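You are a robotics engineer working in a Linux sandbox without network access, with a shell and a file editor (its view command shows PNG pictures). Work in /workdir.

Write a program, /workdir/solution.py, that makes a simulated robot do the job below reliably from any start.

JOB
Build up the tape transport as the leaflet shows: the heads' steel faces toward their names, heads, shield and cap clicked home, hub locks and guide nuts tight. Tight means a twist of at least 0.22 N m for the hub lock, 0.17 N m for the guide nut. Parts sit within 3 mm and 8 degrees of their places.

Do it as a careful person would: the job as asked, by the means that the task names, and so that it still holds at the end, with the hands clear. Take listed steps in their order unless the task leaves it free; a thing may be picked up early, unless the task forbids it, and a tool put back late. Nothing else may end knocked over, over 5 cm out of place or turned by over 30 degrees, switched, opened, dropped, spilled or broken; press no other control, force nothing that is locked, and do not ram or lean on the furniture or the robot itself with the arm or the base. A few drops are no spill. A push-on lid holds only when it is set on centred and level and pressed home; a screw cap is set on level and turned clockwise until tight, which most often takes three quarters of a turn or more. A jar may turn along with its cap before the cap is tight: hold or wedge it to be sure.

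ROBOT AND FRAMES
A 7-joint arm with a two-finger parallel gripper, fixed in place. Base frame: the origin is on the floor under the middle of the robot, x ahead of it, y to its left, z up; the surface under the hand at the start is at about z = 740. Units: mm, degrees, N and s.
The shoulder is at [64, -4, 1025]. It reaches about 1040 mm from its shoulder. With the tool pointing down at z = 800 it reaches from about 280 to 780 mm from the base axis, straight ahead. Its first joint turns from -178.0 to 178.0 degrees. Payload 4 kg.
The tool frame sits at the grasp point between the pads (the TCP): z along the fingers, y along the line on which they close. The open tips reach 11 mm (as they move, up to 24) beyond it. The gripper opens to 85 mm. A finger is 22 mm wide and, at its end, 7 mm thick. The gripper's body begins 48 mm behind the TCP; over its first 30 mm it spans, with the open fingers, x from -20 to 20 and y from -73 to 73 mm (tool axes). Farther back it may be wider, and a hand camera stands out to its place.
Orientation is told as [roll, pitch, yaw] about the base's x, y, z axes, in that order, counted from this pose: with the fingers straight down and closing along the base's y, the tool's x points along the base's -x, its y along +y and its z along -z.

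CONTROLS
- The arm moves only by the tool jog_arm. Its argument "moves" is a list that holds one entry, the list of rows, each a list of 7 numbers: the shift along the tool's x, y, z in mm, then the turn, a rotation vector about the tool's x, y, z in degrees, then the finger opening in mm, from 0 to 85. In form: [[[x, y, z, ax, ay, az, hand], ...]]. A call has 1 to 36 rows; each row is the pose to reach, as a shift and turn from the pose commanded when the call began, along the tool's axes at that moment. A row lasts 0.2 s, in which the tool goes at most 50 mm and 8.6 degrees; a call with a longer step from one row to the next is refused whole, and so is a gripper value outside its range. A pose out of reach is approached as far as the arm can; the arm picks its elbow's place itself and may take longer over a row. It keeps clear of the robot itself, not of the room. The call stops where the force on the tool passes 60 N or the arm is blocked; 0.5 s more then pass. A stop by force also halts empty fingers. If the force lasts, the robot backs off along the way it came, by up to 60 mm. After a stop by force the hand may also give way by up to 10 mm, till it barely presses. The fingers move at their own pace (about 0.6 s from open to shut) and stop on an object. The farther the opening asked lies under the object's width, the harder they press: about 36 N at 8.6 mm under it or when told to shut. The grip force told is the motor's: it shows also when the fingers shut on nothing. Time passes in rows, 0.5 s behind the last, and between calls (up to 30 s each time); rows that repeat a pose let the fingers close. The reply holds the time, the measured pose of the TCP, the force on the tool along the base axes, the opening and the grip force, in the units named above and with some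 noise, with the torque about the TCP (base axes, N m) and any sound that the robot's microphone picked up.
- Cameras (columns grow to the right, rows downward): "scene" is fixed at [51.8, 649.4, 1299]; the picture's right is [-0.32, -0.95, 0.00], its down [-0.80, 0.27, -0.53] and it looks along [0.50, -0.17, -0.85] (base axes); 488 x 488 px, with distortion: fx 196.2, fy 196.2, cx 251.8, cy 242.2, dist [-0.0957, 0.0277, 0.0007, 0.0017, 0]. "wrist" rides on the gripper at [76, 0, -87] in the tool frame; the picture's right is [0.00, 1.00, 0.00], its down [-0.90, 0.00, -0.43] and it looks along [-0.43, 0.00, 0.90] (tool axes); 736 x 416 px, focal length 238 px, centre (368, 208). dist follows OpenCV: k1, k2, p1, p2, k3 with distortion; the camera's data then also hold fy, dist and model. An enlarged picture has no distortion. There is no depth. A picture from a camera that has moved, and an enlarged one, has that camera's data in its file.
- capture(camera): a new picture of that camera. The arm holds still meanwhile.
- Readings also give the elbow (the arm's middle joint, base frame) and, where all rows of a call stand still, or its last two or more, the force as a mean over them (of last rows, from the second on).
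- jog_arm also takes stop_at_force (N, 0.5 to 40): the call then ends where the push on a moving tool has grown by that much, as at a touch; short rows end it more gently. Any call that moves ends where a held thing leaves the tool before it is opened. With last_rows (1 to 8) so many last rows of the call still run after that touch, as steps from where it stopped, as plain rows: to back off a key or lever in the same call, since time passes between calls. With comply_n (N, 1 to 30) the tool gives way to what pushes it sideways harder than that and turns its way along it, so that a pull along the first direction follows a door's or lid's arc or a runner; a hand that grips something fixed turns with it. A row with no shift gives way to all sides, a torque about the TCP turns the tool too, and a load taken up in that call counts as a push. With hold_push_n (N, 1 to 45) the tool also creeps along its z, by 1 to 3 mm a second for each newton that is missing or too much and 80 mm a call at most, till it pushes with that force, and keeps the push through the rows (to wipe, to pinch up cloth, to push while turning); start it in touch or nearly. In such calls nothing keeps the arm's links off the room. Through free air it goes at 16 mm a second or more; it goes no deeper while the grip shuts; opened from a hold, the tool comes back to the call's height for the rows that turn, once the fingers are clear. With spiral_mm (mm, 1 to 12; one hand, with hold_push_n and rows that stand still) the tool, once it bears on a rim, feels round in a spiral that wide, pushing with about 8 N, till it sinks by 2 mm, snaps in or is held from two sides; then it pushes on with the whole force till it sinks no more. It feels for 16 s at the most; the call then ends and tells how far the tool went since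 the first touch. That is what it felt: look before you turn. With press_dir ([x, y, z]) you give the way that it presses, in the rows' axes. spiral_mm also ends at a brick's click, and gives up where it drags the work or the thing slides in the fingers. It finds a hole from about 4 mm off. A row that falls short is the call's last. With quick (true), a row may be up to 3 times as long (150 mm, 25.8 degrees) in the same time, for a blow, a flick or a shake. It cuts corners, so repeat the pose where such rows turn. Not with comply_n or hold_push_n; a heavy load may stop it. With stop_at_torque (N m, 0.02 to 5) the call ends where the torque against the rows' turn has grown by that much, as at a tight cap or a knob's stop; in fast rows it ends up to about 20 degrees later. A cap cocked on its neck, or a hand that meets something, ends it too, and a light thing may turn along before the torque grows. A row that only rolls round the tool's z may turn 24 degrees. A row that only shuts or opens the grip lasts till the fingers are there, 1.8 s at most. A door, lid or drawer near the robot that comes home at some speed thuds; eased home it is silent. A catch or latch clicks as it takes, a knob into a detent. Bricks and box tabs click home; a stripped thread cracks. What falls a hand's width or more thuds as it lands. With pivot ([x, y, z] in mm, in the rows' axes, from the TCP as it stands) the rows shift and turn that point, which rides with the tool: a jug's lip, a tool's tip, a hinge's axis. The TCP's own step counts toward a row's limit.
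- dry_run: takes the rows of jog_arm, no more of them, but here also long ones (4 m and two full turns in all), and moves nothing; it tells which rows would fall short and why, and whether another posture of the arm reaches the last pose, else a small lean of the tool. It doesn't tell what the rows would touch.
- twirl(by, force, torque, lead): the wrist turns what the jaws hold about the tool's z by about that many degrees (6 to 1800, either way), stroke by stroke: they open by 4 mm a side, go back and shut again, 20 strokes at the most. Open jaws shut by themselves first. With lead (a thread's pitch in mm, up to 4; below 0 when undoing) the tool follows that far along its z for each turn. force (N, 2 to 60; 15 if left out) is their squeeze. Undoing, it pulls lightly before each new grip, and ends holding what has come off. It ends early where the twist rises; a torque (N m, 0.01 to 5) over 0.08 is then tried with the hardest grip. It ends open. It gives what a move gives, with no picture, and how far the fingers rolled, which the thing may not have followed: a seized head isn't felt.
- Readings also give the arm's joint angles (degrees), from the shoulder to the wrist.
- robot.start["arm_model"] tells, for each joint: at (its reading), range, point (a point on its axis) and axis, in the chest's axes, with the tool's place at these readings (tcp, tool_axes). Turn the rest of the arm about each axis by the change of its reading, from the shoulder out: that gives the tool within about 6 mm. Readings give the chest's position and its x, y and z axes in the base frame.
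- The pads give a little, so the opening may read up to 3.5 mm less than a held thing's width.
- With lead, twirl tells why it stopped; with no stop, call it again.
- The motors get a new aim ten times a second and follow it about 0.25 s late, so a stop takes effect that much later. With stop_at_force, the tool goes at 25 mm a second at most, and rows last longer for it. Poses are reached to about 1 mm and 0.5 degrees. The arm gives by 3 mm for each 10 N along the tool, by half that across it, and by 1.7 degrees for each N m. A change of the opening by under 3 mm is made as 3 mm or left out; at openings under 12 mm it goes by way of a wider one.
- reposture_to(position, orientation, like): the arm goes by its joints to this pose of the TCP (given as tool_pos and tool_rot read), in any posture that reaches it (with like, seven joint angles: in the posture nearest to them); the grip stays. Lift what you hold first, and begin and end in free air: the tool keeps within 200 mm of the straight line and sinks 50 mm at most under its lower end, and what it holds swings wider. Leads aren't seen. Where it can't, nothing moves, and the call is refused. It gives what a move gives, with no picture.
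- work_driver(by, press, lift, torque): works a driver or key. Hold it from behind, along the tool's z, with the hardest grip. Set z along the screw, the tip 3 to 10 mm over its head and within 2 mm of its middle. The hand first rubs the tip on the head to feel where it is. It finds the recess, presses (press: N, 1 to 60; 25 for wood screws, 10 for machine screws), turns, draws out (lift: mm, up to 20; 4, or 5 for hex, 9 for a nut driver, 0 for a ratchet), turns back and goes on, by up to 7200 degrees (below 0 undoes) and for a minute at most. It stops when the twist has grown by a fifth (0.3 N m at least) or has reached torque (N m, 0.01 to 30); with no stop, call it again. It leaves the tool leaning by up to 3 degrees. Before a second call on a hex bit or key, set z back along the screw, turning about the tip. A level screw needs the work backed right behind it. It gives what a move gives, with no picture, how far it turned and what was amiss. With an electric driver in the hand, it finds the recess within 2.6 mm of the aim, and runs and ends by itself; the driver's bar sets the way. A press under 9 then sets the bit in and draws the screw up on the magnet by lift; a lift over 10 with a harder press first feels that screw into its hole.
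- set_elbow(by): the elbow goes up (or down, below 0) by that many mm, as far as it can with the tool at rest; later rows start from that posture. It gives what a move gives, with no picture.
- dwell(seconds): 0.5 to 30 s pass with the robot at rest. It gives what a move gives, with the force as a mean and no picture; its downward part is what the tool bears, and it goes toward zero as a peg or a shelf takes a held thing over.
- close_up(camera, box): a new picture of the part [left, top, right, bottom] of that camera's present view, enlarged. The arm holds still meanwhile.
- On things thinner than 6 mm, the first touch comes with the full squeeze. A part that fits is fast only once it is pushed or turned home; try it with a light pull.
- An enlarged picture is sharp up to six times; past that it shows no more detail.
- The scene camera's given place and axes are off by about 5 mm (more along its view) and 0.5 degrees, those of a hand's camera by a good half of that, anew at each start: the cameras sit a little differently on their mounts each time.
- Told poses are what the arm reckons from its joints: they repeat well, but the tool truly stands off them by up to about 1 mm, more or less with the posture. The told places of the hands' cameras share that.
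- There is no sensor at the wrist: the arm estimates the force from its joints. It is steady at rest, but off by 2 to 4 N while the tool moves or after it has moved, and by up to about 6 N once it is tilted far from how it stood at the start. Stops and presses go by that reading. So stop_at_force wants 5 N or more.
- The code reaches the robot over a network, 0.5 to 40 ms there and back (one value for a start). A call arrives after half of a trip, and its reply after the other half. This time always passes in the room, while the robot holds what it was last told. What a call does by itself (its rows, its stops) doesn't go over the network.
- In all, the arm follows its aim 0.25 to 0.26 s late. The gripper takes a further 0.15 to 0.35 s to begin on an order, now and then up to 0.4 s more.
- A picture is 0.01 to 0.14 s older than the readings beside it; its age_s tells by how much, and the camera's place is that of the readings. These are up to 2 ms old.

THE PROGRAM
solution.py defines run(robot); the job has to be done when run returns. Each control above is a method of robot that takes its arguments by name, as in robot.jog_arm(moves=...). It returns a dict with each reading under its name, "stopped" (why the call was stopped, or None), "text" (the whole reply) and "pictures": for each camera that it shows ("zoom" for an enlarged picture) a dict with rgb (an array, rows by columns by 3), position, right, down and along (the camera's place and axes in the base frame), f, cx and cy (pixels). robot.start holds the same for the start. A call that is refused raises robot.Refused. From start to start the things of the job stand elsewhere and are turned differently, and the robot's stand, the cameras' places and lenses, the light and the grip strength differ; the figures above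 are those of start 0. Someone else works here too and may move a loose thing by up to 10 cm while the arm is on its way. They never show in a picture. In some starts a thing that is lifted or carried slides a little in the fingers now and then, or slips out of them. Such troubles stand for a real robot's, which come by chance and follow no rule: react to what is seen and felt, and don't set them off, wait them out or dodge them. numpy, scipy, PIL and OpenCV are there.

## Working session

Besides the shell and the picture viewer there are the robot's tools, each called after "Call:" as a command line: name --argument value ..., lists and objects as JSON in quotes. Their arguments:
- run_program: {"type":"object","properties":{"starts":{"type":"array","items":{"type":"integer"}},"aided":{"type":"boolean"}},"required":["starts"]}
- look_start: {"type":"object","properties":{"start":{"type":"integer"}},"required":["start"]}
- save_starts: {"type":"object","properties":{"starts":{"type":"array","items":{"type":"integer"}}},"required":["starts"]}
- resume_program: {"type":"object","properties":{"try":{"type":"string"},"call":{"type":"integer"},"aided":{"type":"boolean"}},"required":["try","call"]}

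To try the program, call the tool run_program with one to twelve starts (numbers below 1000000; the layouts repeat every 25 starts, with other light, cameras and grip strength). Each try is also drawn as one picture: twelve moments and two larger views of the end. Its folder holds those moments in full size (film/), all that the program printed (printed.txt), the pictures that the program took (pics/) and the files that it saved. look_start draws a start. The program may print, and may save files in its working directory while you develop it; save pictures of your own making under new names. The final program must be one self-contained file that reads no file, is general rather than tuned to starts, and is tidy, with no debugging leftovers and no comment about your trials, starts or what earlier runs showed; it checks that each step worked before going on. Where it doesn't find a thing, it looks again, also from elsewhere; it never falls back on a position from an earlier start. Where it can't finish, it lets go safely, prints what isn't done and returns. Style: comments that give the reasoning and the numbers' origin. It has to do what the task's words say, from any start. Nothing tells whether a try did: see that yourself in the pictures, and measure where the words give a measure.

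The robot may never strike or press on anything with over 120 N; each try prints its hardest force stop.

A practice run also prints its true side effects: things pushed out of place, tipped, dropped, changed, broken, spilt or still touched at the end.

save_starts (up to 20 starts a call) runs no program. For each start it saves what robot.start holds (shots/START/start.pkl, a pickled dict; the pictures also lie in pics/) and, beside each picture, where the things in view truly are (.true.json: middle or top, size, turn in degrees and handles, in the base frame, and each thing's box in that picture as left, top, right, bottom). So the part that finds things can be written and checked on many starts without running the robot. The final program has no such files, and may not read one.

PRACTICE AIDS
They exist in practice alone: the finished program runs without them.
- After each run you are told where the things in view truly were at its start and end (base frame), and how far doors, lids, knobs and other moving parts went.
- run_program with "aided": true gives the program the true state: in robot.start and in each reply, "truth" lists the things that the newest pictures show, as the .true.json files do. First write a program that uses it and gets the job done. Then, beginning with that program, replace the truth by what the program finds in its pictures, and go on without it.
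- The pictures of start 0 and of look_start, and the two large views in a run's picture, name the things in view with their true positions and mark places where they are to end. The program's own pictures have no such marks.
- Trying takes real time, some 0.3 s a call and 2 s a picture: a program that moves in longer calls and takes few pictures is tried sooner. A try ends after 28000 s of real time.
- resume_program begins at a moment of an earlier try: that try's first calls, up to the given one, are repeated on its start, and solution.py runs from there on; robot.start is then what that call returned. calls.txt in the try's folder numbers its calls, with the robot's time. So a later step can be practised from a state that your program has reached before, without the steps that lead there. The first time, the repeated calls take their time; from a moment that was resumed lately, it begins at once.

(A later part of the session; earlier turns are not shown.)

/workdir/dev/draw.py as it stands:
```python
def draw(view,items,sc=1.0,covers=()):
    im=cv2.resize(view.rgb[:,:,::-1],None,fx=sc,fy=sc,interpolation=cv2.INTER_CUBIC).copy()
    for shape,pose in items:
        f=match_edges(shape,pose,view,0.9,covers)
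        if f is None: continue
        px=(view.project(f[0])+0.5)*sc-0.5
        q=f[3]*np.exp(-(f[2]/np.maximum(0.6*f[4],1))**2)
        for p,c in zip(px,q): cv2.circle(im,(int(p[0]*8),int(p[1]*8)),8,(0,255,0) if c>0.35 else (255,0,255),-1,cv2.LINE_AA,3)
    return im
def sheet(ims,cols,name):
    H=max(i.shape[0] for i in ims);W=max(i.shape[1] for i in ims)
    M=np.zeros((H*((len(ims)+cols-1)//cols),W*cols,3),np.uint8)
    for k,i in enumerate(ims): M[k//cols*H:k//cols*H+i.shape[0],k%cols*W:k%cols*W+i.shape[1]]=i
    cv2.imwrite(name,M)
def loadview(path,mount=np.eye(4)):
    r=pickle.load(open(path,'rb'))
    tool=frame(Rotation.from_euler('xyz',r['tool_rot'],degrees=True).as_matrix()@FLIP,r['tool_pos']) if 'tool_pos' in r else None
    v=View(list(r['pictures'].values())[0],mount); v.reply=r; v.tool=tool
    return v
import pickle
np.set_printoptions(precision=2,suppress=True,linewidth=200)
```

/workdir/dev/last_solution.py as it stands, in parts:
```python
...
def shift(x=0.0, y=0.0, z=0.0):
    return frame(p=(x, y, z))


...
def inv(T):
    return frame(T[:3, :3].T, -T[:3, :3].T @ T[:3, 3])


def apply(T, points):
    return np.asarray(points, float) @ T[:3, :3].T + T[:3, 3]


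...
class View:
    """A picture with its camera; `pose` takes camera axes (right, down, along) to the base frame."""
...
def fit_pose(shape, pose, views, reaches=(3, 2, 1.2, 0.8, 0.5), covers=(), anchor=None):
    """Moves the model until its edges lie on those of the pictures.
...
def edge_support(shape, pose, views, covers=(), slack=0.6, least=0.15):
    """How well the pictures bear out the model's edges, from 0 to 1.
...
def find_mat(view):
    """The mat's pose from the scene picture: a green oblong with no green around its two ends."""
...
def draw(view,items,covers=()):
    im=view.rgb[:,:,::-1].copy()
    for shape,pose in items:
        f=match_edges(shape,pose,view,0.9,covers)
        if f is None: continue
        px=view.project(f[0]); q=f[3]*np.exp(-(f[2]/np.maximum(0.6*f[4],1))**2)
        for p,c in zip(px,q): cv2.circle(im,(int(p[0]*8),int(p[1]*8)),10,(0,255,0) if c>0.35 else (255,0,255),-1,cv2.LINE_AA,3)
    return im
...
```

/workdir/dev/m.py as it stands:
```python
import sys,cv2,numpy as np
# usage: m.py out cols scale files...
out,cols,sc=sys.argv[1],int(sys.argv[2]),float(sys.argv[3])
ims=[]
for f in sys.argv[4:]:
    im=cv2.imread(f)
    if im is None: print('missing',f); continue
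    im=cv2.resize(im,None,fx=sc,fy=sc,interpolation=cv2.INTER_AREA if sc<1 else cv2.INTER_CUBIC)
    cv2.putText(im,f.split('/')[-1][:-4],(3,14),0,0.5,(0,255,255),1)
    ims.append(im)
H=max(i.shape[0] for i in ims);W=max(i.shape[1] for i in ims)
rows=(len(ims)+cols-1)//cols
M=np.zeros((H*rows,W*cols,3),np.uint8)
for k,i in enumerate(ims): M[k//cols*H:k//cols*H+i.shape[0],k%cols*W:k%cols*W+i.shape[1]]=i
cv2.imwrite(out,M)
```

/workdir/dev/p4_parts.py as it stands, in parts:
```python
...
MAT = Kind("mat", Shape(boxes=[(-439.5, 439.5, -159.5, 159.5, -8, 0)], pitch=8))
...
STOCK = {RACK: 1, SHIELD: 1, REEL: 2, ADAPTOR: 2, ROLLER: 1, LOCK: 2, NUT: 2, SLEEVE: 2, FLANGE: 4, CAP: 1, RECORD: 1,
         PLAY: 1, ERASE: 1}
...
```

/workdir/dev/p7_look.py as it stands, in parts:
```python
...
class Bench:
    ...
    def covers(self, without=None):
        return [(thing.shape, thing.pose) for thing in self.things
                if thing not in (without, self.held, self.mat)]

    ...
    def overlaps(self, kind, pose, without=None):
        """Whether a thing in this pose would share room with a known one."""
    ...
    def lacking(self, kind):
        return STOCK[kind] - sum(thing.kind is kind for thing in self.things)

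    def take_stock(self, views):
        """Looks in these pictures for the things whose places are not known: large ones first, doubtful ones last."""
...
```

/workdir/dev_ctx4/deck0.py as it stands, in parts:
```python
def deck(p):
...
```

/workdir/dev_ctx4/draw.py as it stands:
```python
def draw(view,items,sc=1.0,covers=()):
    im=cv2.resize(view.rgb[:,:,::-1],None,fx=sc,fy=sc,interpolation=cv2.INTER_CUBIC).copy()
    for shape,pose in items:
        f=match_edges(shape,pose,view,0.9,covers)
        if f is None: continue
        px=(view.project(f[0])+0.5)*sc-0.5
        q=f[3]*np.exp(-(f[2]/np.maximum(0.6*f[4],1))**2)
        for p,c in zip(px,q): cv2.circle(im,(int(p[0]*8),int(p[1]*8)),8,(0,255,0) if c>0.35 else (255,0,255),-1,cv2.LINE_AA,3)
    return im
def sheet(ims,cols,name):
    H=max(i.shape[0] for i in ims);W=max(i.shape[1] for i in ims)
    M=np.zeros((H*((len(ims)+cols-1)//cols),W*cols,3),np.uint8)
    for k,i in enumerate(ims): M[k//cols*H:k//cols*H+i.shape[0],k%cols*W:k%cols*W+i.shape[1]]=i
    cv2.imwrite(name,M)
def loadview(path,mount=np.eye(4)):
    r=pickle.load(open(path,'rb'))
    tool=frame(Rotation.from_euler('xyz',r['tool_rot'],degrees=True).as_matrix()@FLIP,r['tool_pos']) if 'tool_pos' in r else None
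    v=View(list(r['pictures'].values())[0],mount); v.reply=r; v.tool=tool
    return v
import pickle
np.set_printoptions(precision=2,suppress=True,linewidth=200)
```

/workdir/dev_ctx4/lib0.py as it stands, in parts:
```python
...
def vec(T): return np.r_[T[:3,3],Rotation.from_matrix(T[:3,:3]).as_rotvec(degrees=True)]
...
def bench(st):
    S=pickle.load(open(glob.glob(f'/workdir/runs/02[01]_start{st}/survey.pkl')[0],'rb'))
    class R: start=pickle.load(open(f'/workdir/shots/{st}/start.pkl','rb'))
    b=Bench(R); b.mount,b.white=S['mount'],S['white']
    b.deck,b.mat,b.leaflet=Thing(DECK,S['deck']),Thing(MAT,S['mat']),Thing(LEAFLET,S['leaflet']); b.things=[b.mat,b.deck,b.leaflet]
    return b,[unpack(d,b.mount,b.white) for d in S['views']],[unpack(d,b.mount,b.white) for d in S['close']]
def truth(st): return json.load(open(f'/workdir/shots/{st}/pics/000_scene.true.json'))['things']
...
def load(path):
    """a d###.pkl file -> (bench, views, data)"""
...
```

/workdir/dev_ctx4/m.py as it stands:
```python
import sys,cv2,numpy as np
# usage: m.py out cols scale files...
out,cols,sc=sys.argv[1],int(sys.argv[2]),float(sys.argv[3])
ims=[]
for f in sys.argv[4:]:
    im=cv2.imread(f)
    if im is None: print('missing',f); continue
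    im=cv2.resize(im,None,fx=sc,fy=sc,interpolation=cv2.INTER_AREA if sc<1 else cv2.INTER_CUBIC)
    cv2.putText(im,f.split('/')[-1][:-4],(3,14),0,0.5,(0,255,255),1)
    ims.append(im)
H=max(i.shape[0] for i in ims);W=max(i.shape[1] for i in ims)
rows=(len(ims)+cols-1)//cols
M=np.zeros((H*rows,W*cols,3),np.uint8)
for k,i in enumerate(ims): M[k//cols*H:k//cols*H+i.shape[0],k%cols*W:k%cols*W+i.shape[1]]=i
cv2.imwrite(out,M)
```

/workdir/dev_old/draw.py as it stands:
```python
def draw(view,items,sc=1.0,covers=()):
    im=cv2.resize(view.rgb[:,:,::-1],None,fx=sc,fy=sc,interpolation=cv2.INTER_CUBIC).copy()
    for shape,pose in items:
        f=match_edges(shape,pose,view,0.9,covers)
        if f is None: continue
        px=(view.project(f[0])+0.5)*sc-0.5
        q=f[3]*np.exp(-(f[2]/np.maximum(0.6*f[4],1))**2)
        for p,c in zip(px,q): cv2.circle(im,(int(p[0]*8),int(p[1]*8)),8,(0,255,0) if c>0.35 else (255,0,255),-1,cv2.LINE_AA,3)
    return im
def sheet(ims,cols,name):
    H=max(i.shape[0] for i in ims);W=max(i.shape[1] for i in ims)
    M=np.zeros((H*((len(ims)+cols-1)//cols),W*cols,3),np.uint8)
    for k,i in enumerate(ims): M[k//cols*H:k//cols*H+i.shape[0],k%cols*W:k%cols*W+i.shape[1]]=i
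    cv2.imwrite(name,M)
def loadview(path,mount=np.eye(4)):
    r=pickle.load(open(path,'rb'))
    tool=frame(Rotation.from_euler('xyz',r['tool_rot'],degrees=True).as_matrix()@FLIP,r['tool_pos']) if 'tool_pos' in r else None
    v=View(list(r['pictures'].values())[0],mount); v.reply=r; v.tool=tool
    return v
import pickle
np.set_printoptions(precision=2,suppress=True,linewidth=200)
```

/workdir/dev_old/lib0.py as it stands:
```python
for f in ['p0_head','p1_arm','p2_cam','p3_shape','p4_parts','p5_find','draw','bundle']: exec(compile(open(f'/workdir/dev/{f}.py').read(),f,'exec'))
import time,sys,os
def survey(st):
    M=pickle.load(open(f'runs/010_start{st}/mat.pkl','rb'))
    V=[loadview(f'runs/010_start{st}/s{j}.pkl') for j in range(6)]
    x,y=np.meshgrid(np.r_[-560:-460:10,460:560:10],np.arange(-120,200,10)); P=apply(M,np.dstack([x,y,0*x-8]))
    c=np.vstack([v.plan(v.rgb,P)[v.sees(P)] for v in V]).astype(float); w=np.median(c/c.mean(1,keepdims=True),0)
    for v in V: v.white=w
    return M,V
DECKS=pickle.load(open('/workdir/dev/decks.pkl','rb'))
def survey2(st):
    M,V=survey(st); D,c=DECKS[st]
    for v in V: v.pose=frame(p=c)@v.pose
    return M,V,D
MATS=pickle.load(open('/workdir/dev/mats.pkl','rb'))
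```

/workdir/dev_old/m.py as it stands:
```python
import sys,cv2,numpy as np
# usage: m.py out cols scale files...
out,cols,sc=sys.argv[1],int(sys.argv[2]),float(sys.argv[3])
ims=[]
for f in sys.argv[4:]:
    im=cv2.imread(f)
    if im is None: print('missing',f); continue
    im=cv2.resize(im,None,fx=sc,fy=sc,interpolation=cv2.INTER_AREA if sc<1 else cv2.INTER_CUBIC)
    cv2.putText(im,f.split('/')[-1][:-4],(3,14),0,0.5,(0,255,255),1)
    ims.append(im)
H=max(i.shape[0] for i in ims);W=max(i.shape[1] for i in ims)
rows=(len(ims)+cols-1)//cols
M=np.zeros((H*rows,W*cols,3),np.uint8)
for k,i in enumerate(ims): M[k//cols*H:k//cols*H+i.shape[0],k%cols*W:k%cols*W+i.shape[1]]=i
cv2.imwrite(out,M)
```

```bash
cd /workdir; python3 dev/m.py view/a.jpg 1 1 runs/040_start4/d001_survey.jpg 2>&1 | tail -1; cat > /tmp/a.py <<'E'
exec(open('/workdir/dev/lib0.py').read())
b,V,D=load('/workdir/runs/040_start4/d001_survey.pkl')
print([ (t['name'] if 'name' in t else t) for t in truth(4)][:40])
for t in truth(4):
    if 'head' in str(t) or 'flange' in str(t): print(t)
print(vec(b.mat.pose), vec(b.deck.pose))
ims=[v.rgb[:,:,::-1] for v in V]
cv2.imwrite('/workdir/view/a.jpg',np.vstack([np.hstack([ims[1],ims[2]]),np.hstack([ims[0],ims[3]]),np.hstack([ims[5],ims[4]])]))
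E
python3 /tmp/a.py
```

```text
['transport deck', 'reel table', 'hub adaptor', 'guide flange', 'guide flange', 'guide sleeve', 'reel table', 'hub adaptor', 'guide flange', 'guide flange', 'guide sleeve', 'pinch roller', 'hub lock', 'guide nut', 'hub lock', 'guide nut']
{'name': 'guide flange', 'centre': [318.0, 491.0, 752.0], 'size': [32.0, 32.0, 8.0], 'yaw': 140.0, 'tilt': 0, 'foot_top_z': [748.0, 756.0], 'box': [274, 261, 287, 274]}
{'name': 'guide flange', 'centre': [252.0, 472.0, 752.0], 'size': [32.0, 32.0, 8.0], 'yaw': -161.0, 'tilt': 0, 'foot_top_z': [748.0, 756.0], 'box': [298, 255, 311, 268]}
{'name': 'guide flange', 'centre': [596.0, -8.0, 749.0], 'size': [32.0, 32.0, 8.0], 'yaw': -128.0, 'tilt': 19, 'foot_top_z': [739.0, 759.0], 'box': [188, 110, 198, 117]}
{'name': 'guide flange', 'centre': [819.0, -14.0, 744.0], 'size': [32.0, 32.0, 8.0], 'yaw': 146.0, 'tilt': 0, 'foot_top_z': [740.0, 748.0], 'box': [122, 108, 133, 118]}
[514.38 358.63 748.    -0.     0.   -44.48] [494.41 338.65 788.26  -0.09   0.03 -45.02]
```

View /workdir/view/a.jpg

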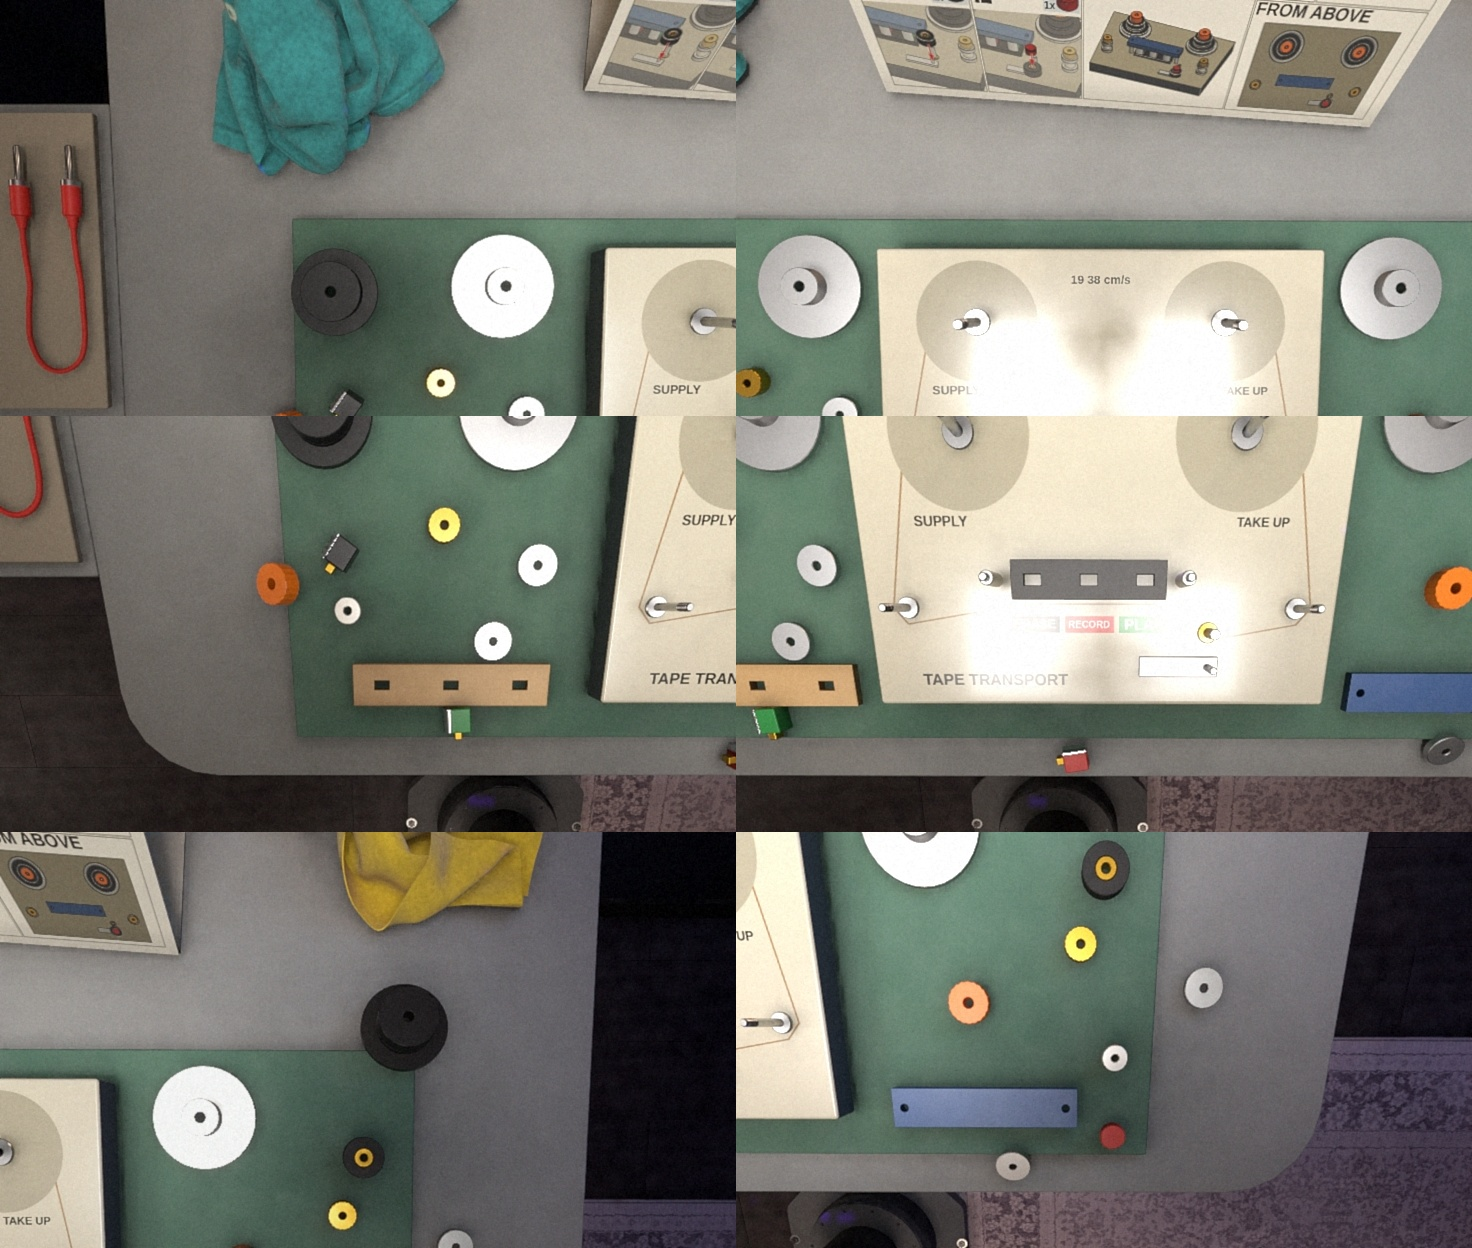

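```bash
cd /workdir; cat > /tmp/a.py <<'E'
exec(open('/workdir/dev/lib0.py').read())
b,V,D=load('/workdir/runs/040_start4/d001_survey.pkl')
def DEBUG(tag,*a):
    if tag=='cand':
        k,(s,p)=a; print(k.name,f'{s:.2f}',apply(inv(b.mat.pose),apply(p,k.shape.middle)),p[2,:3],b.overlaps(k,p))
t0=time.time(); b.take_stock(V); print(time.time()-t0)
print({k.name:b.lacking(k) for k in STOCK if b.lacking(k)})
E
python3 /tmp/a.py; cat dev/p2_cam.py
```

```text
rack 0.77 [-300.53 -140.86    5.59] [-0.01  0.12  0.99] False
shield 0.47 [ 298.98 -152.85    0.38] [0.1  0.12 0.99] False
reel table 0.72 [254.92  63.99  10.9 ] [-0. -0.  1.] False
reel table 0.70 [-253.78   68.7    11.21] [0. 0. 1.] False
hub adaptor 0.37 [429.24 141.71  20.03] [-0.16 -0.01  0.99] False
hub adaptor 0.52 [-400.81   66.12   15.  ] [ 0.   -0.01  1.  ] False
hub adaptor 0.04 [409.37  33.47  29.39] [-0.33 -0.55  0.77] False
hub adaptor 0.03 [ 409.48 -170.75   16.18] [0.36 0.16 0.92] False
pinch roller 0.78 [393.42  28.98   8.97] [ 0. -0.  1.] False
hub lock 0.70 [-444.4   -56.06    6.03] [ 0.33 -0.33  0.88] False
hub lock 0.58 [285.14 -65.02  10.09] [ 0.05 -0.04  1.  ] False
guide nut 0.74 [375.4  -22.67   7.84] [-0.03 -0.14  0.99] False
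guide nut 0.68 [-308.51  -14.88    8.43] [-0.08 -0.06  1.  ] False
guide sleeve 0.87 [ 404.63 -109.21   10.04] [ 0.06 -0.12  0.99] False
guide sleeve 0.92 [-387.51  -77.32    7.77] [-0.06  0.06  1.  ] False
guide flange 0.72 [-264.97 -103.85    5.64] [-0.02 -0.02  1.  ] False
guide flange 0.66 [-231.64  -44.29    5.44] [-0.01 -0.02  1.  ] False
guide flange 0.71 [478.07 -53.57  -4.22] [0.02 0.06 1.  ] False
guide flange 0.24 [ 412.95 -189.19   13.89] [0.67 0.69 0.26] False
guide flange 0.20 [-402.03  -31.26   15.95] [-0.24  0.97  0.  ] False
guide flange 0.25 [423.18 129.18  15.53] [-0.65 -0.32  0.69] False
guide flange 0.21 [-418.9   163.64    7.63] [-0.78 -0.59  0.2 ] False
guide flange 0.24 [456.37 230.1    7.9 ] [-0.33 -0.9   0.28] False
guide flange 0.16 [-360.87  196.65    7.91] [ 0.1  -0.96  0.27] False
cap 0.75 [ 405.7  -180.23    0.5 ] [-0.06 -0.25  0.97] False
play head 0.36 [-289.89 -170.21    5.23] [-0.05 -0.02  1.  ] False
play head 0.24 [-388.49  -31.38   12.17] [ 0.02 -0.8   0.6 ] False
play head 0.23 [-453.12  177.58    7.12] [-0.35  0.    0.93] False
play head 0.22 [-313.01 -179.49    1.17] [-0.26  0.36  0.89] False
play head 0.24 [427.19  89.1   14.96] [0.27 0.3  0.91] False
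play head 0.17 [-317.24  301.04    7.33] [-0.35 -0.33  0.88] False
erase head 0.42 [-391.49  -36.04   18.17] [ 0.05 -1.   -0.01] False
erase head 0.30 [ -26.26 -210.38    4.81] [-0.09 -0.88  0.46] False
erase head 0.06 [407.46 122.34  15.75] [-0.23 -0.22  0.95] False
erase head 0.09 [431.4  112.59  12.69] [-0.1   0.59  0.8 ] False
erase head 0.08 [443.44 156.65  15.25] [-0.18 -0.51  0.84] False
erase head 0.08 [403.32 146.5   13.82] [-0.15 -0.59  0.79] False
22.666056871414185
{'guide flange': 1, 'record head': 1}
# The colours of the things: middle and half width of the hue (degrees), and the least saturation.
HUES = {"red": (-2, 15, 0.28), "orange": (21, 12, 0.36), "wood": (28, 14, 0.22), "brass": (51, 21, 0.26),
        "green": (138, 40, 0.08), "blue": (220, 22, 0.14)}


def ramp(value, none, full):
    return np.clip((value - none) / (full - none), 0, 1)


class View:
    """A picture with its camera; `pose` takes camera axes (right, down, along) to the base frame."""

    def __init__(self, picture, mount=np.eye(4), white=np.ones(3)):
        self.rgb = picture["rgb"]
        self.f, self.fy = picture["f"], picture.get("fy", picture["f"])
        self.centre = np.array([picture["cx"], picture["cy"]], float)
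        self.dist = picture.get("dist")
        axes = Rotation.from_matrix(np.c_[picture["right"], picture["down"], picture["along"]]).as_matrix()
        self.told = frame(axes, picture["position"])
        self.pose = self.told @ mount
        self.white = white
        self.covers = []            # bodies in front of the scene, as (shape, pose)
        self.cached = self.tints = None

    def gradients(self):
        """Colour gradients, evened out between light and shade, and the size of their grain."""
        if self.cached is None:
            image = cv2.GaussianBlur(self.rgb.astype(np.float32), (0, 0), 0.8)
            level = cv2.GaussianBlur(image.mean(2), (0, 0), 6)[..., None]
            gain = 1 / (8 * np.sqrt(level + 20) * 10)
            gx, gy = (cv2.Sobel(image, cv2.CV_32F, *d) * gain for d in ((1, 0), (0, 1)))
            grain = np.median(np.linalg.norm(gx[::3, ::3], axis=2))
            self.cached = gx, gy, max(1.2 * grain, 0.006)
        return self.cached

    def project(self, points):
        local = apply(inv(self.pose), points)
        xy = local[..., :2] / np.maximum(local[..., 2:], 1.0)
        if self.dist is not None:
            k1, k2, p1, p2, k3 = self.dist
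            x, y = xy[..., 0], xy[..., 1]
            r2 = x * x + y * y
            gain = 1 + r2 * (k1 + r2 * (k2 + r2 * k3))
            xy = np.stack([x * gain + 2 * p1 * x * y + p2 * (r2 + 2 * x * x),
                           y * gain + 2 * p2 * x * y + p1 * (r2 + 2 * y * y)], -1)
        return xy * [self.f, self.fy] + self.centre - 0.5

    def ray(self, pixels):
        xy = (np.asarray(pixels, float) + 0.5 - self.centre) / [self.f, self.fy]
        return unit(np.concatenate([xy, np.ones_like(xy[..., :1])], -1) @ self.pose[:3, :3].T)

    def inside(self, pixels, margin=1):
        h, w = self.rgb.shape[:2]
        return ((pixels >= margin) & (pixels <= np.array([w, h]) - 1 - margin)).all(-1)

    def sees(self, points, covers=()):
        """Whether points lie in the picture with none of the covers in front of them."""
        eye = self.pose[:3, 3]
        seen = self.inside(self.project(points), 3) & ((points - eye) @ self.pose[:3, 2] > 30)
        for shape, pose in (*self.covers, *covers):
            local, origin = apply(inv(pose), points[seen]), apply(inv(pose), eye)
            near = np.linalg.norm(np.cross(unit(local - origin), shape.middle - origin), axis=-1) < shape.size
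            if near.any():
                near[near] = shape.hides(local[near], origin)
                seen[seen] = ~near
        return seen

    def plan(self, image, points):
        """An image of the picture's size, laid onto a grid of points (rows, columns, 3)."""
        pixels = self.project(points).astype(np.float32)
        row, column = points.shape[0] // 2, points.shape[1] // 2
        stride = np.linalg.norm(pixels[row, column] - pixels[row, column - 1])
        if stride > 1.2:
            image = cv2.GaussianBlur(image, (0, 0), min(0.4 * stride, 5))
        return cv2.remap(image, pixels, None, cv2.INTER_LINEAR, borderMode=cv2.BORDER_REPLICATE)

    def tint(self, name):
        """How well each pixel suits a colour, from 0 to 1; `white` takes the cast out first."""
        if self.tints is None:
            image = cv2.GaussianBlur(self.rgb.astype(np.float32), (0, 0), 1.0) / self.white.astype(np.float32)
            hue, value = cv2.cvtColor(image, cv2.COLOR_RGB2HSV)[..., 0], image.max(2)
            chroma = value - image.min(2)
            small = cv2.resize(value, None, fx=0.1, fy=0.1, interpolation=cv2.INTER_AREA).clip(0, 255)
            level = cv2.resize(cv2.medianBlur(small.astype(np.uint8), 31), value.shape[::-1]) + np.float32(5)
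            rich = chroma / (value + 15)
            self.tints = {key: np.exp(-(((hue - middle + 180) % 360 - 180) / width) ** 4) * ramp(rich, low, low + 0.14)
                          for key, (middle, width, low) in HUES.items()}
            self.tints["black"] = ramp(value / level, 0.85, 0.55) * ramp(chroma / level, 0.16, 0.08)
            self.tints["steel"] = ramp(rich, 0.28, 0.18)           # mirrors the room: dark or bright
            self.tints["pale"] = self.tints["steel"] * ramp(value / level, 0.7, 1.05)
            self.tints["brass"] = np.maximum(self.tints["brass"], ramp(value - chroma / 2, 195, 220))    # or glare
            self.tints["bright"] = ramp(rich, 0.45, 0.3) * ramp(value / np.percentile(level, 20), 1.2, 1.6)
        return self.tints[name]
```

```bash
cd /workdir; cat dev/p3_shape.py | sed -n 95,259p; cat > /tmp/a.py <<'E'
exec(open('/workdir/dev/lib0.py').read())
b,V,D=load('/workdir/runs/040_start4/d001_survey.pkl')
S=pickle.load(open('/workdir/runs/040_start4/start.pkl','rb'))
sv=View(S['pictures']['scene']); m0=find_mat(sv); print(vec(m0),vec(b.mat.pose))
ims=[draw(v,[(MAT.shape,b.mat.pose)],1,b.covers()) for v in V]
s=draw(sv,[(MAT.shape,m0)],832/488)
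im=np.vstack([np.hstack([ims[1],ims[2]]),np.hstack([ims[0],ims[3]])])
cv2.imwrite('/workdir/view/a.jpg',np.hstack([im,cv2.resize(s,(832,832))]))
E
python3 /tmp/a.py
```

```text
            off = points[..., :2] - (x, y)
            mid = -(off * way[..., :2]).sum(-1) / flat
            half = np.sqrt(np.maximum(mid ** 2 - ((off ** 2).sum(-1) - (r - shrink) ** 2) / flat, 0))
            a, b = (z0 + shrink - points[..., 2]) / way[..., 2], (z1 - shrink - points[..., 2]) / way[..., 2]
            spans.append((np.maximum(mid - half, np.minimum(a, b)), np.minimum(mid + half, np.maximum(a, b))))
        return np.min([np.where((enter < leave) & (leave > 0), enter, np.inf) for enter, leave in spans], 0)

    def hides(self, points, eye):
        """Whether the body stands between each point and the eye (both in its own frame)."""
        return self.entry(points, eye - points, shrink=0.1) < 1

    def edges(self, eyes, every=1):
        """Edge points, their directions and whether they show, for eyes (n, 3) in the body's frame."""
        items = np.broadcast_to(self.fixed, (len(eyes),) + self.fixed.shape)
        if len(self.walls):
            x, y, r, z, side = self.walls.T
            dx, dy = eyes[:, :1] - x, eyes[:, 1:2] - y
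            a = np.arctan2(dy, dx) + side * np.arccos(np.minimum(r / np.maximum(np.hypot(dx, dy), 1e-6), 1))
            sides = np.stack([x + r * np.cos(a), y + r * np.sin(a), z + 0 * a, 0 * a, 0 * a, 1 + 0 * a], -1)
            items = np.concatenate([items, sides], 1)
        points, directions = items[:, ::every, :3], items[:, ::every, 3:]
        sight = unit(eyes[:, None] - points)
        end_on = np.abs((sight * directions).sum(-1)) > 0.96
        return points, directions, ~self.hides(points, eyes[:, None]) & ~end_on

    def faces(self, eyes):
        """How large each patch of the skin looks from each eye (n, 3); 0 where it is hidden."""
        points, normals = self.skin[:, :3], self.skin[:, 3:6]
        facing = np.maximum((unit(eyes[:, None] - points) * normals).sum(-1), 0)
        return facing * self.skin[:, 6] * ~self.hides(points, eyes[:, None])


def sample(image, pixels):
    flat = np.ascontiguousarray(pixels, np.float32).reshape(-1, pixels.shape[-2], 2)
    out = cv2.remap(image, flat, None, cv2.INTER_LINEAR, borderMode=cv2.BORDER_REPLICATE)
    return out.reshape(pixels.shape[:-1] + image.shape[2:])


def match_edges(shape, pose, view, reach, covers=()):
    """Looks up to `reach` mm to both sides of each of the model's edges for the picture's edge.

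    Returns the points (base frame), their normals in the picture, the offsets found (px), the
    clearness of each (0 to 1), the scale (px per mm) and the points' numbers in the model.
    """
    eye = view.pose[:3, 3]
    points, directions, shown = (a[0] for a in shape.edges(apply(inv(pose), eye[None])))
    points, directions = apply(pose, points), directions @ pose[:3, :3].T
    pixels = view.project(points)
    depth = (points - eye) @ view.pose[:3, 2]
    shown = shown.copy()
    shown[shown] = view.sees(points[shown], covers)
    index = np.flatnonzero(shown)
    if not len(index):
        return None
    points, pixels, scale = points[index], pixels[index], view.f / depth[index]
    along = unit(view.project(points + 0.1 * directions[index]) - pixels)
    normal = along[:, ::-1] * (1, -1)
    span = np.maximum(reach * scale, 1.5)
    n = int(min(span.max(), 40) * 2) + 2
    steps = np.arange(-n, n + 1) * 0.5
    gx, gy, noise = view.gradients()
    energy = 0
    for slide in (-1.5, 0.0, 1.5):
        spots = (pixels + slide * along)[:, None] + steps[:, None] * normal[:, None]
        energy = energy + np.stack([sample(gx, spots), sample(gy, spots)], -1) / 3
    across = np.linalg.norm((energy * normal[:, None, None]).sum(-1), axis=-1)
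    lengthwise = np.linalg.norm((energy * along[:, None, None]).sum(-1), axis=-1)
    left, mid, right = across[:, :-2], across[:, 1:-1], across[:, 2:]
    strength = np.maximum(mid - 1.5 * lengthwise[:, 1:-1] - noise, 0) * ((mid >= left) & (mid > right))
    clear = strength / (strength + 2 * noise)
    near = np.exp(-(steps[1:-1] / span[:, None]) ** 2) * (np.abs(steps[1:-1]) <= span[:, None])
    pick = (np.arange(len(index)), np.argmax(clear * strength ** 0.25 * near, 1))
    bend = np.minimum(left[pick] - 2 * mid[pick] + right[pick], -1e-6)
    offset = steps[1:-1][pick[1]] + 0.25 * np.clip((left[pick] - right[pick]) / bend, -1, 1)
    return points, normal, offset, clear[pick] * (near[pick] > 0), scale, index


def pixel_jacobian(view, points, normal, about):
    """How far each point moves along its normal (px) for a twist of the points about a frame."""
    local = apply(inv(view.pose), points)
    z = local[:, 2:]
    pull = view.f / z * np.c_[normal, -(normal * local[:, :2]).sum(1, keepdims=True) / z]
    pull = pull @ view.pose[:3, :3].T @ about[:3, :3]
    return np.c_[pull, np.cross(apply(inv(about), points), pull)]


def edge_weights(offset, clear, scale, reach):
    width = np.maximum(0.5 * reach * scale, 0.7)
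    return clear ** 2 / (1 + (offset / width) ** 2) ** 2 / (0.3 + 0.1 * scale) ** 2


def fit_pose(shape, pose, views, reaches=(3, 2, 1.2, 0.8, 0.5), covers=(), anchor=None):
    """Moves the model until its edges lie on those of the pictures.

    anchor = (pose, frame, spreads): what is known beforehand, as six spreads (mm, radians) along
    and about that frame's axes.
    """
    for reach in np.repeat(reaches, 2):
        H, g = np.diag([0.3] * 3 + [60.0] * 3), np.zeros(6)
        for view in views:
            found = match_edges(shape, pose, view, reach, covers)
            if found is not None:
                points, normal, offset, clear, scale, _ = found
                J = pixel_jacobian(view, points, normal, pose)
                weight = edge_weights(offset, clear, scale, reach)
                H += J.T @ (J * weight[:, None])
                g += J.T @ (weight * offset)
        if anchor is not None:
            known, axes, spreads = anchor
            turned = Rotation.from_matrix(known[:3, :3] @ pose[:3, :3].T).as_rotvec()
            A = np.kron(np.eye(2), axes[:3, :3].T @ pose[:3, :3]) / np.array(spreads)[:, None]
            miss = np.r_[(known[:3, 3] - pose[:3, 3]) @ axes[:3, :3], turned @ axes[:3, :3]] / spreads
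            H += A.T @ A
            g += A.T @ miss
        pose = pose @ twist(np.linalg.solve(H, g))
    return pose


def edge_support(shape, pose, views, covers=(), slack=0.6, least=0.15):
    """How well the pictures bear out the model's edges, from 0 to 1.

    The worst direction counts half, so that one long straight edge doesn't pass for a thing.
    """
    scores, counts = [], []
    for view in views:
        found = match_edges(shape, pose, view, 1.5 * slack, covers)
        if found is not None:
            _, normal, offset, clear, scale, _ = found
            marks = clear * np.exp(-(offset / np.maximum(slack * scale, 1.0)) ** 2)
            facing = (normal @ np.array([heading(a)[:2] for a in range(0, 180, 30)]).T) ** 2
            scores.append((marks.mean() + (marks @ facing / (facing.sum(0) + 0.5)).min()) / 2)
            counts.append(len(marks))
    return np.average(scores, weights=counts) if sum(counts) > least * len(shape.fixed) else 0.0


def fit_mount(shape, pose, views, mount, reaches, height=None):
    """Finds how the camera sits on its mount, together with the pose of the body that all views show.

    Each view may be off a little by itself, as the arm truly stands up to 1 mm from where it reckons.
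    Views from above tell little of the camera's place along its axis; the body's `height` settles that.
    """
    slack = np.zeros((len(views), 6))
    firmness = np.tile(30 / np.repeat([0.3, 0.001], 3) ** 2, len(views))
    for reach in np.repeat(reaches, 2):
        H = np.diag(np.r_[np.tile([0.3] * 3 + [60.0] * 3, 2), firmness])
        g = np.r_[np.zeros(12), -firmness * slack.ravel()]
        if height is not None:
            H[2, 2] += 1500
            g[2] += 1500 * (height - pose[2, 3])
        for i, view in enumerate(views):
            view.pose = view.told @ twist(slack[i]) @ mount
            found = match_edges(shape, pose, view, reach)
            if found is not None:
                points, normal, offset, clear, scale, _ = found
                camera = -pixel_jacobian(view, points, normal, view.pose)
                J = np.zeros((len(points), len(g)))
                J[:, np.r_[:12, 12 + 6 * i:18 + 6 * i]] = np.c_[pixel_jacobian(view, points, normal, pose), camera, camera]
                weight = edge_weights(offset, clear, scale, reach)
                H += J.T @ (J * weight[:, None])
                g += J.T @ (weight * offset)
        step = np.linalg.solve(H, g).reshape(-1, 6)
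        pose, mount, slack = pose @ twist(step[0]), mount @ twist(step[1]), slack + step[2:]
    return pose, mount


[507.7  349.31 748.     0.     0.   -45.  ] [514.38 358.63 748.    -0.     0.   -44.48]
```

View /workdir/view/a.jpg

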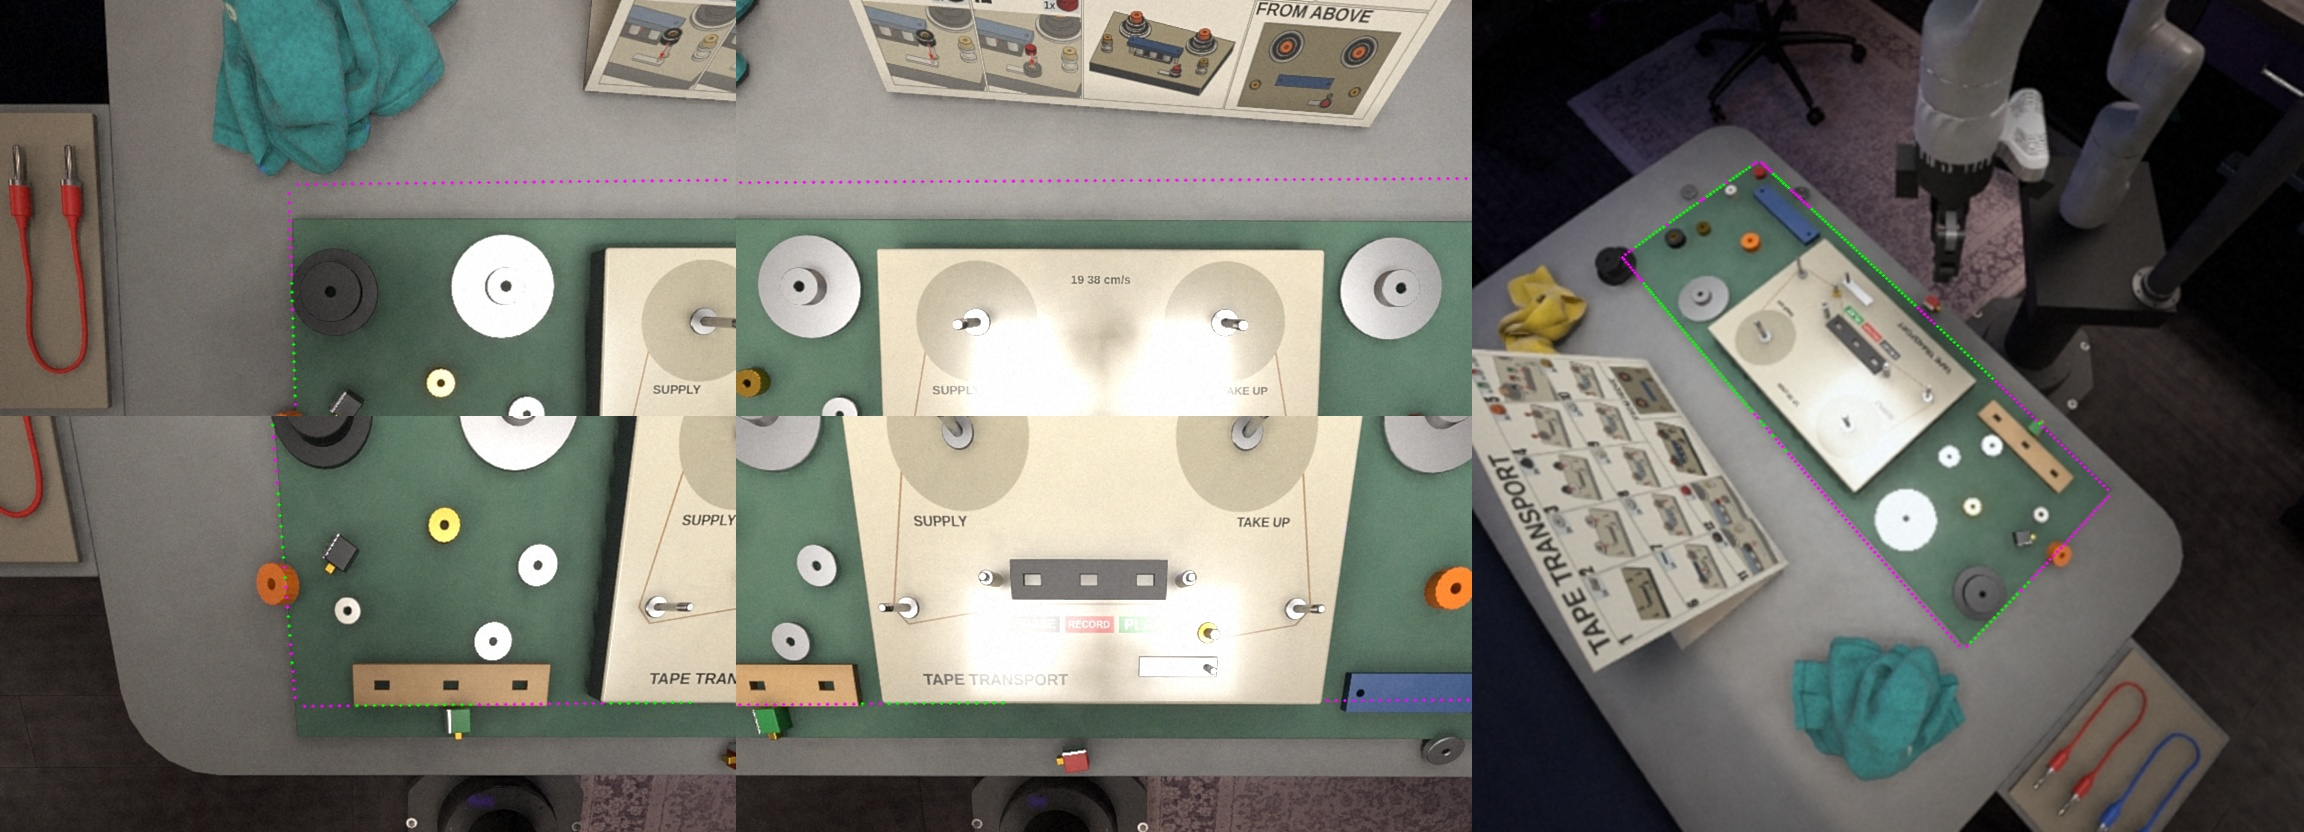

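```bash
cd /workdir; cat > /tmp/a.py <<'E'
exec(open('/workdir/dev/lib0.py').read())
def test(name,b,V,S):
    m0=find_mat(View(S['pictures']['scene'])); t0=time.time(); cov=b.covers()
    fits=[fit_pose(MAT.shape,m0@shift(x,y),V,(14,9,5,3,1.5),cov,(m0,m0,(30,30,0.01,1e-5,1e-5,0.1))) for x,y in itertools.product((-20,0,20),repeat=2)]
    sc=[edge_support(MAT.shape,p,V,cov,slack=1.5) for p in fits]; best=fits[np.argmax(sc)]
    print(name,np.array(sc),vec(inv(m0)@best)[[0,1,5]],vec(inv(b.mat.pose)@best)[[0,1,5]],'deck',vec(inv(best)@b.deck.pose)[[0,1,5]],round(time.time()-t0,1))
for f in sorted(glob.glob('/workdir/runs/0[34]*/d001_survey.pkl')):
    b,V,D=load(f); test(f[14:26],b,V,pickle.load(open(os.path.dirname(f)+'/start.pkl','rb')))
for st in (0,2,5,7,9,12,13,16,19):
    b,V,C=bench(st); test(st,b,V,b.robot.start)
E
python3 /tmp/a.py
```

```text
032_start0/d [0.06 0.3  0.06 0.13 0.49 0.13 0.13 0.49 0.11] [ 8.55  0.47 -1.47] [ 0.06 -0.05  0.01] deck [ 0.16  4.88 -0.04] 1.5
034_start1/d [0.1  0.5  0.19 0.03 0.31 0.11 0.02 0.3  0.09] [-15.88  -0.95  -0.13] [-0.01 -0.01 -0.  ] deck [ 0.09  4.95 -0.01] 1.5
034_start2/d [0.04 0.18 0.04 0.15 0.44 0.18 0.15 0.44 0.18] [12.02  0.71 -0.06] [ 0.   -0.01 -0.  ] deck [ 6.26 14.77 89.66] 1.3
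036_start1/d [0.19 0.51 0.19 0.1  0.32 0.11 0.07 0.31 0.08] [-16.1   -1.    -0.16] [ 0.   -0.01 -0.01] deck [0.42 5.03 0.03] 1.5
039_start3/d [0.15 0.43 0.09 0.15 0.43 0.09 0.04 0.27 0.05] [-7.19  3.01 -1.52] [ 0.11 -0.01  0.  ] deck [0.64 4.95 0.05] 1.5
040_start4/d [0.29 0.09 0.03 0.55 0.19 0.11 0.29 0.08 0.03] [ -1.86 -21.96  -0.06] [ -0.29 -33.27  -0.58] deck [-0.01  5.02  0.04] 1.5
0 [0.06 0.31 0.07 0.12 0.49 0.13 0.12 0.49 0.13] [ 8.35  0.6  -1.48] [ 0.13 -0.05  0.01] deck [ 0.38  4.88 -0.04] 1.4
2 [0.04 0.21 0.06 0.14 0.46 0.16 0.14 0.46 0.16] [11.51  0.74 -0.08] [0.05 0.   0.  ] deck [ 6.76 14.87 89.59] 1.4
5 [0.08 0.29 0.07 0.17 0.62 0.18 0.3  0.62 0.17] [12.77 -1.73 -1.46] [-0.03 -0.01 -0.  ] deck [-33.24  27.81 -82.61] 1.3
7 [0.07 0.33 0.04 0.15 0.63 0.2  0.08 0.33 0.08] [ 1.27 -3.33 -1.44] [-0. -0.  0.] deck [-0.14  4.77 -0.03] 1.5
9 [0.1  0.5  0.34 0.11 0.5  0.33 0.05 0.23 0.11] [-8.66  5.26 -1.48] [ 0.01 -0.04  0.  ] deck [44.78  8.27 98.26] 1.4
12 [0.17 0.52 0.25 0.17 0.52 0.25 0.08 0.27 0.12] [-13.41   2.2   -1.56] [-0.01  0.02 -0.  ] deck [ 56.    42.99 -91.67] 1.4
13 [0.03 0.27 0.09 0.12 0.57 0.19 0.12 0.57 0.19] [14.63  1.54 -0.04] [-0.02  0.02  0.  ] deck [-1.14 42.64  3.03] 1.4
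16 [0.1  0.31 0.1  0.14 0.5  0.21 0.11 0.3  0.09] [-4.01  1.53 -0.06] [-0.47 -0.06 -0.01] deck [0.34 4.63 0.  ] 1.4
19 [0.25 0.32 0.13 0.34 0.48 0.32 0.36 0.49 0.28] [ 4.89  4.06 -0.1 ] [ 0.29 -0.02  0.01] deck [-1.49  4.74  0.09] 1.4
```

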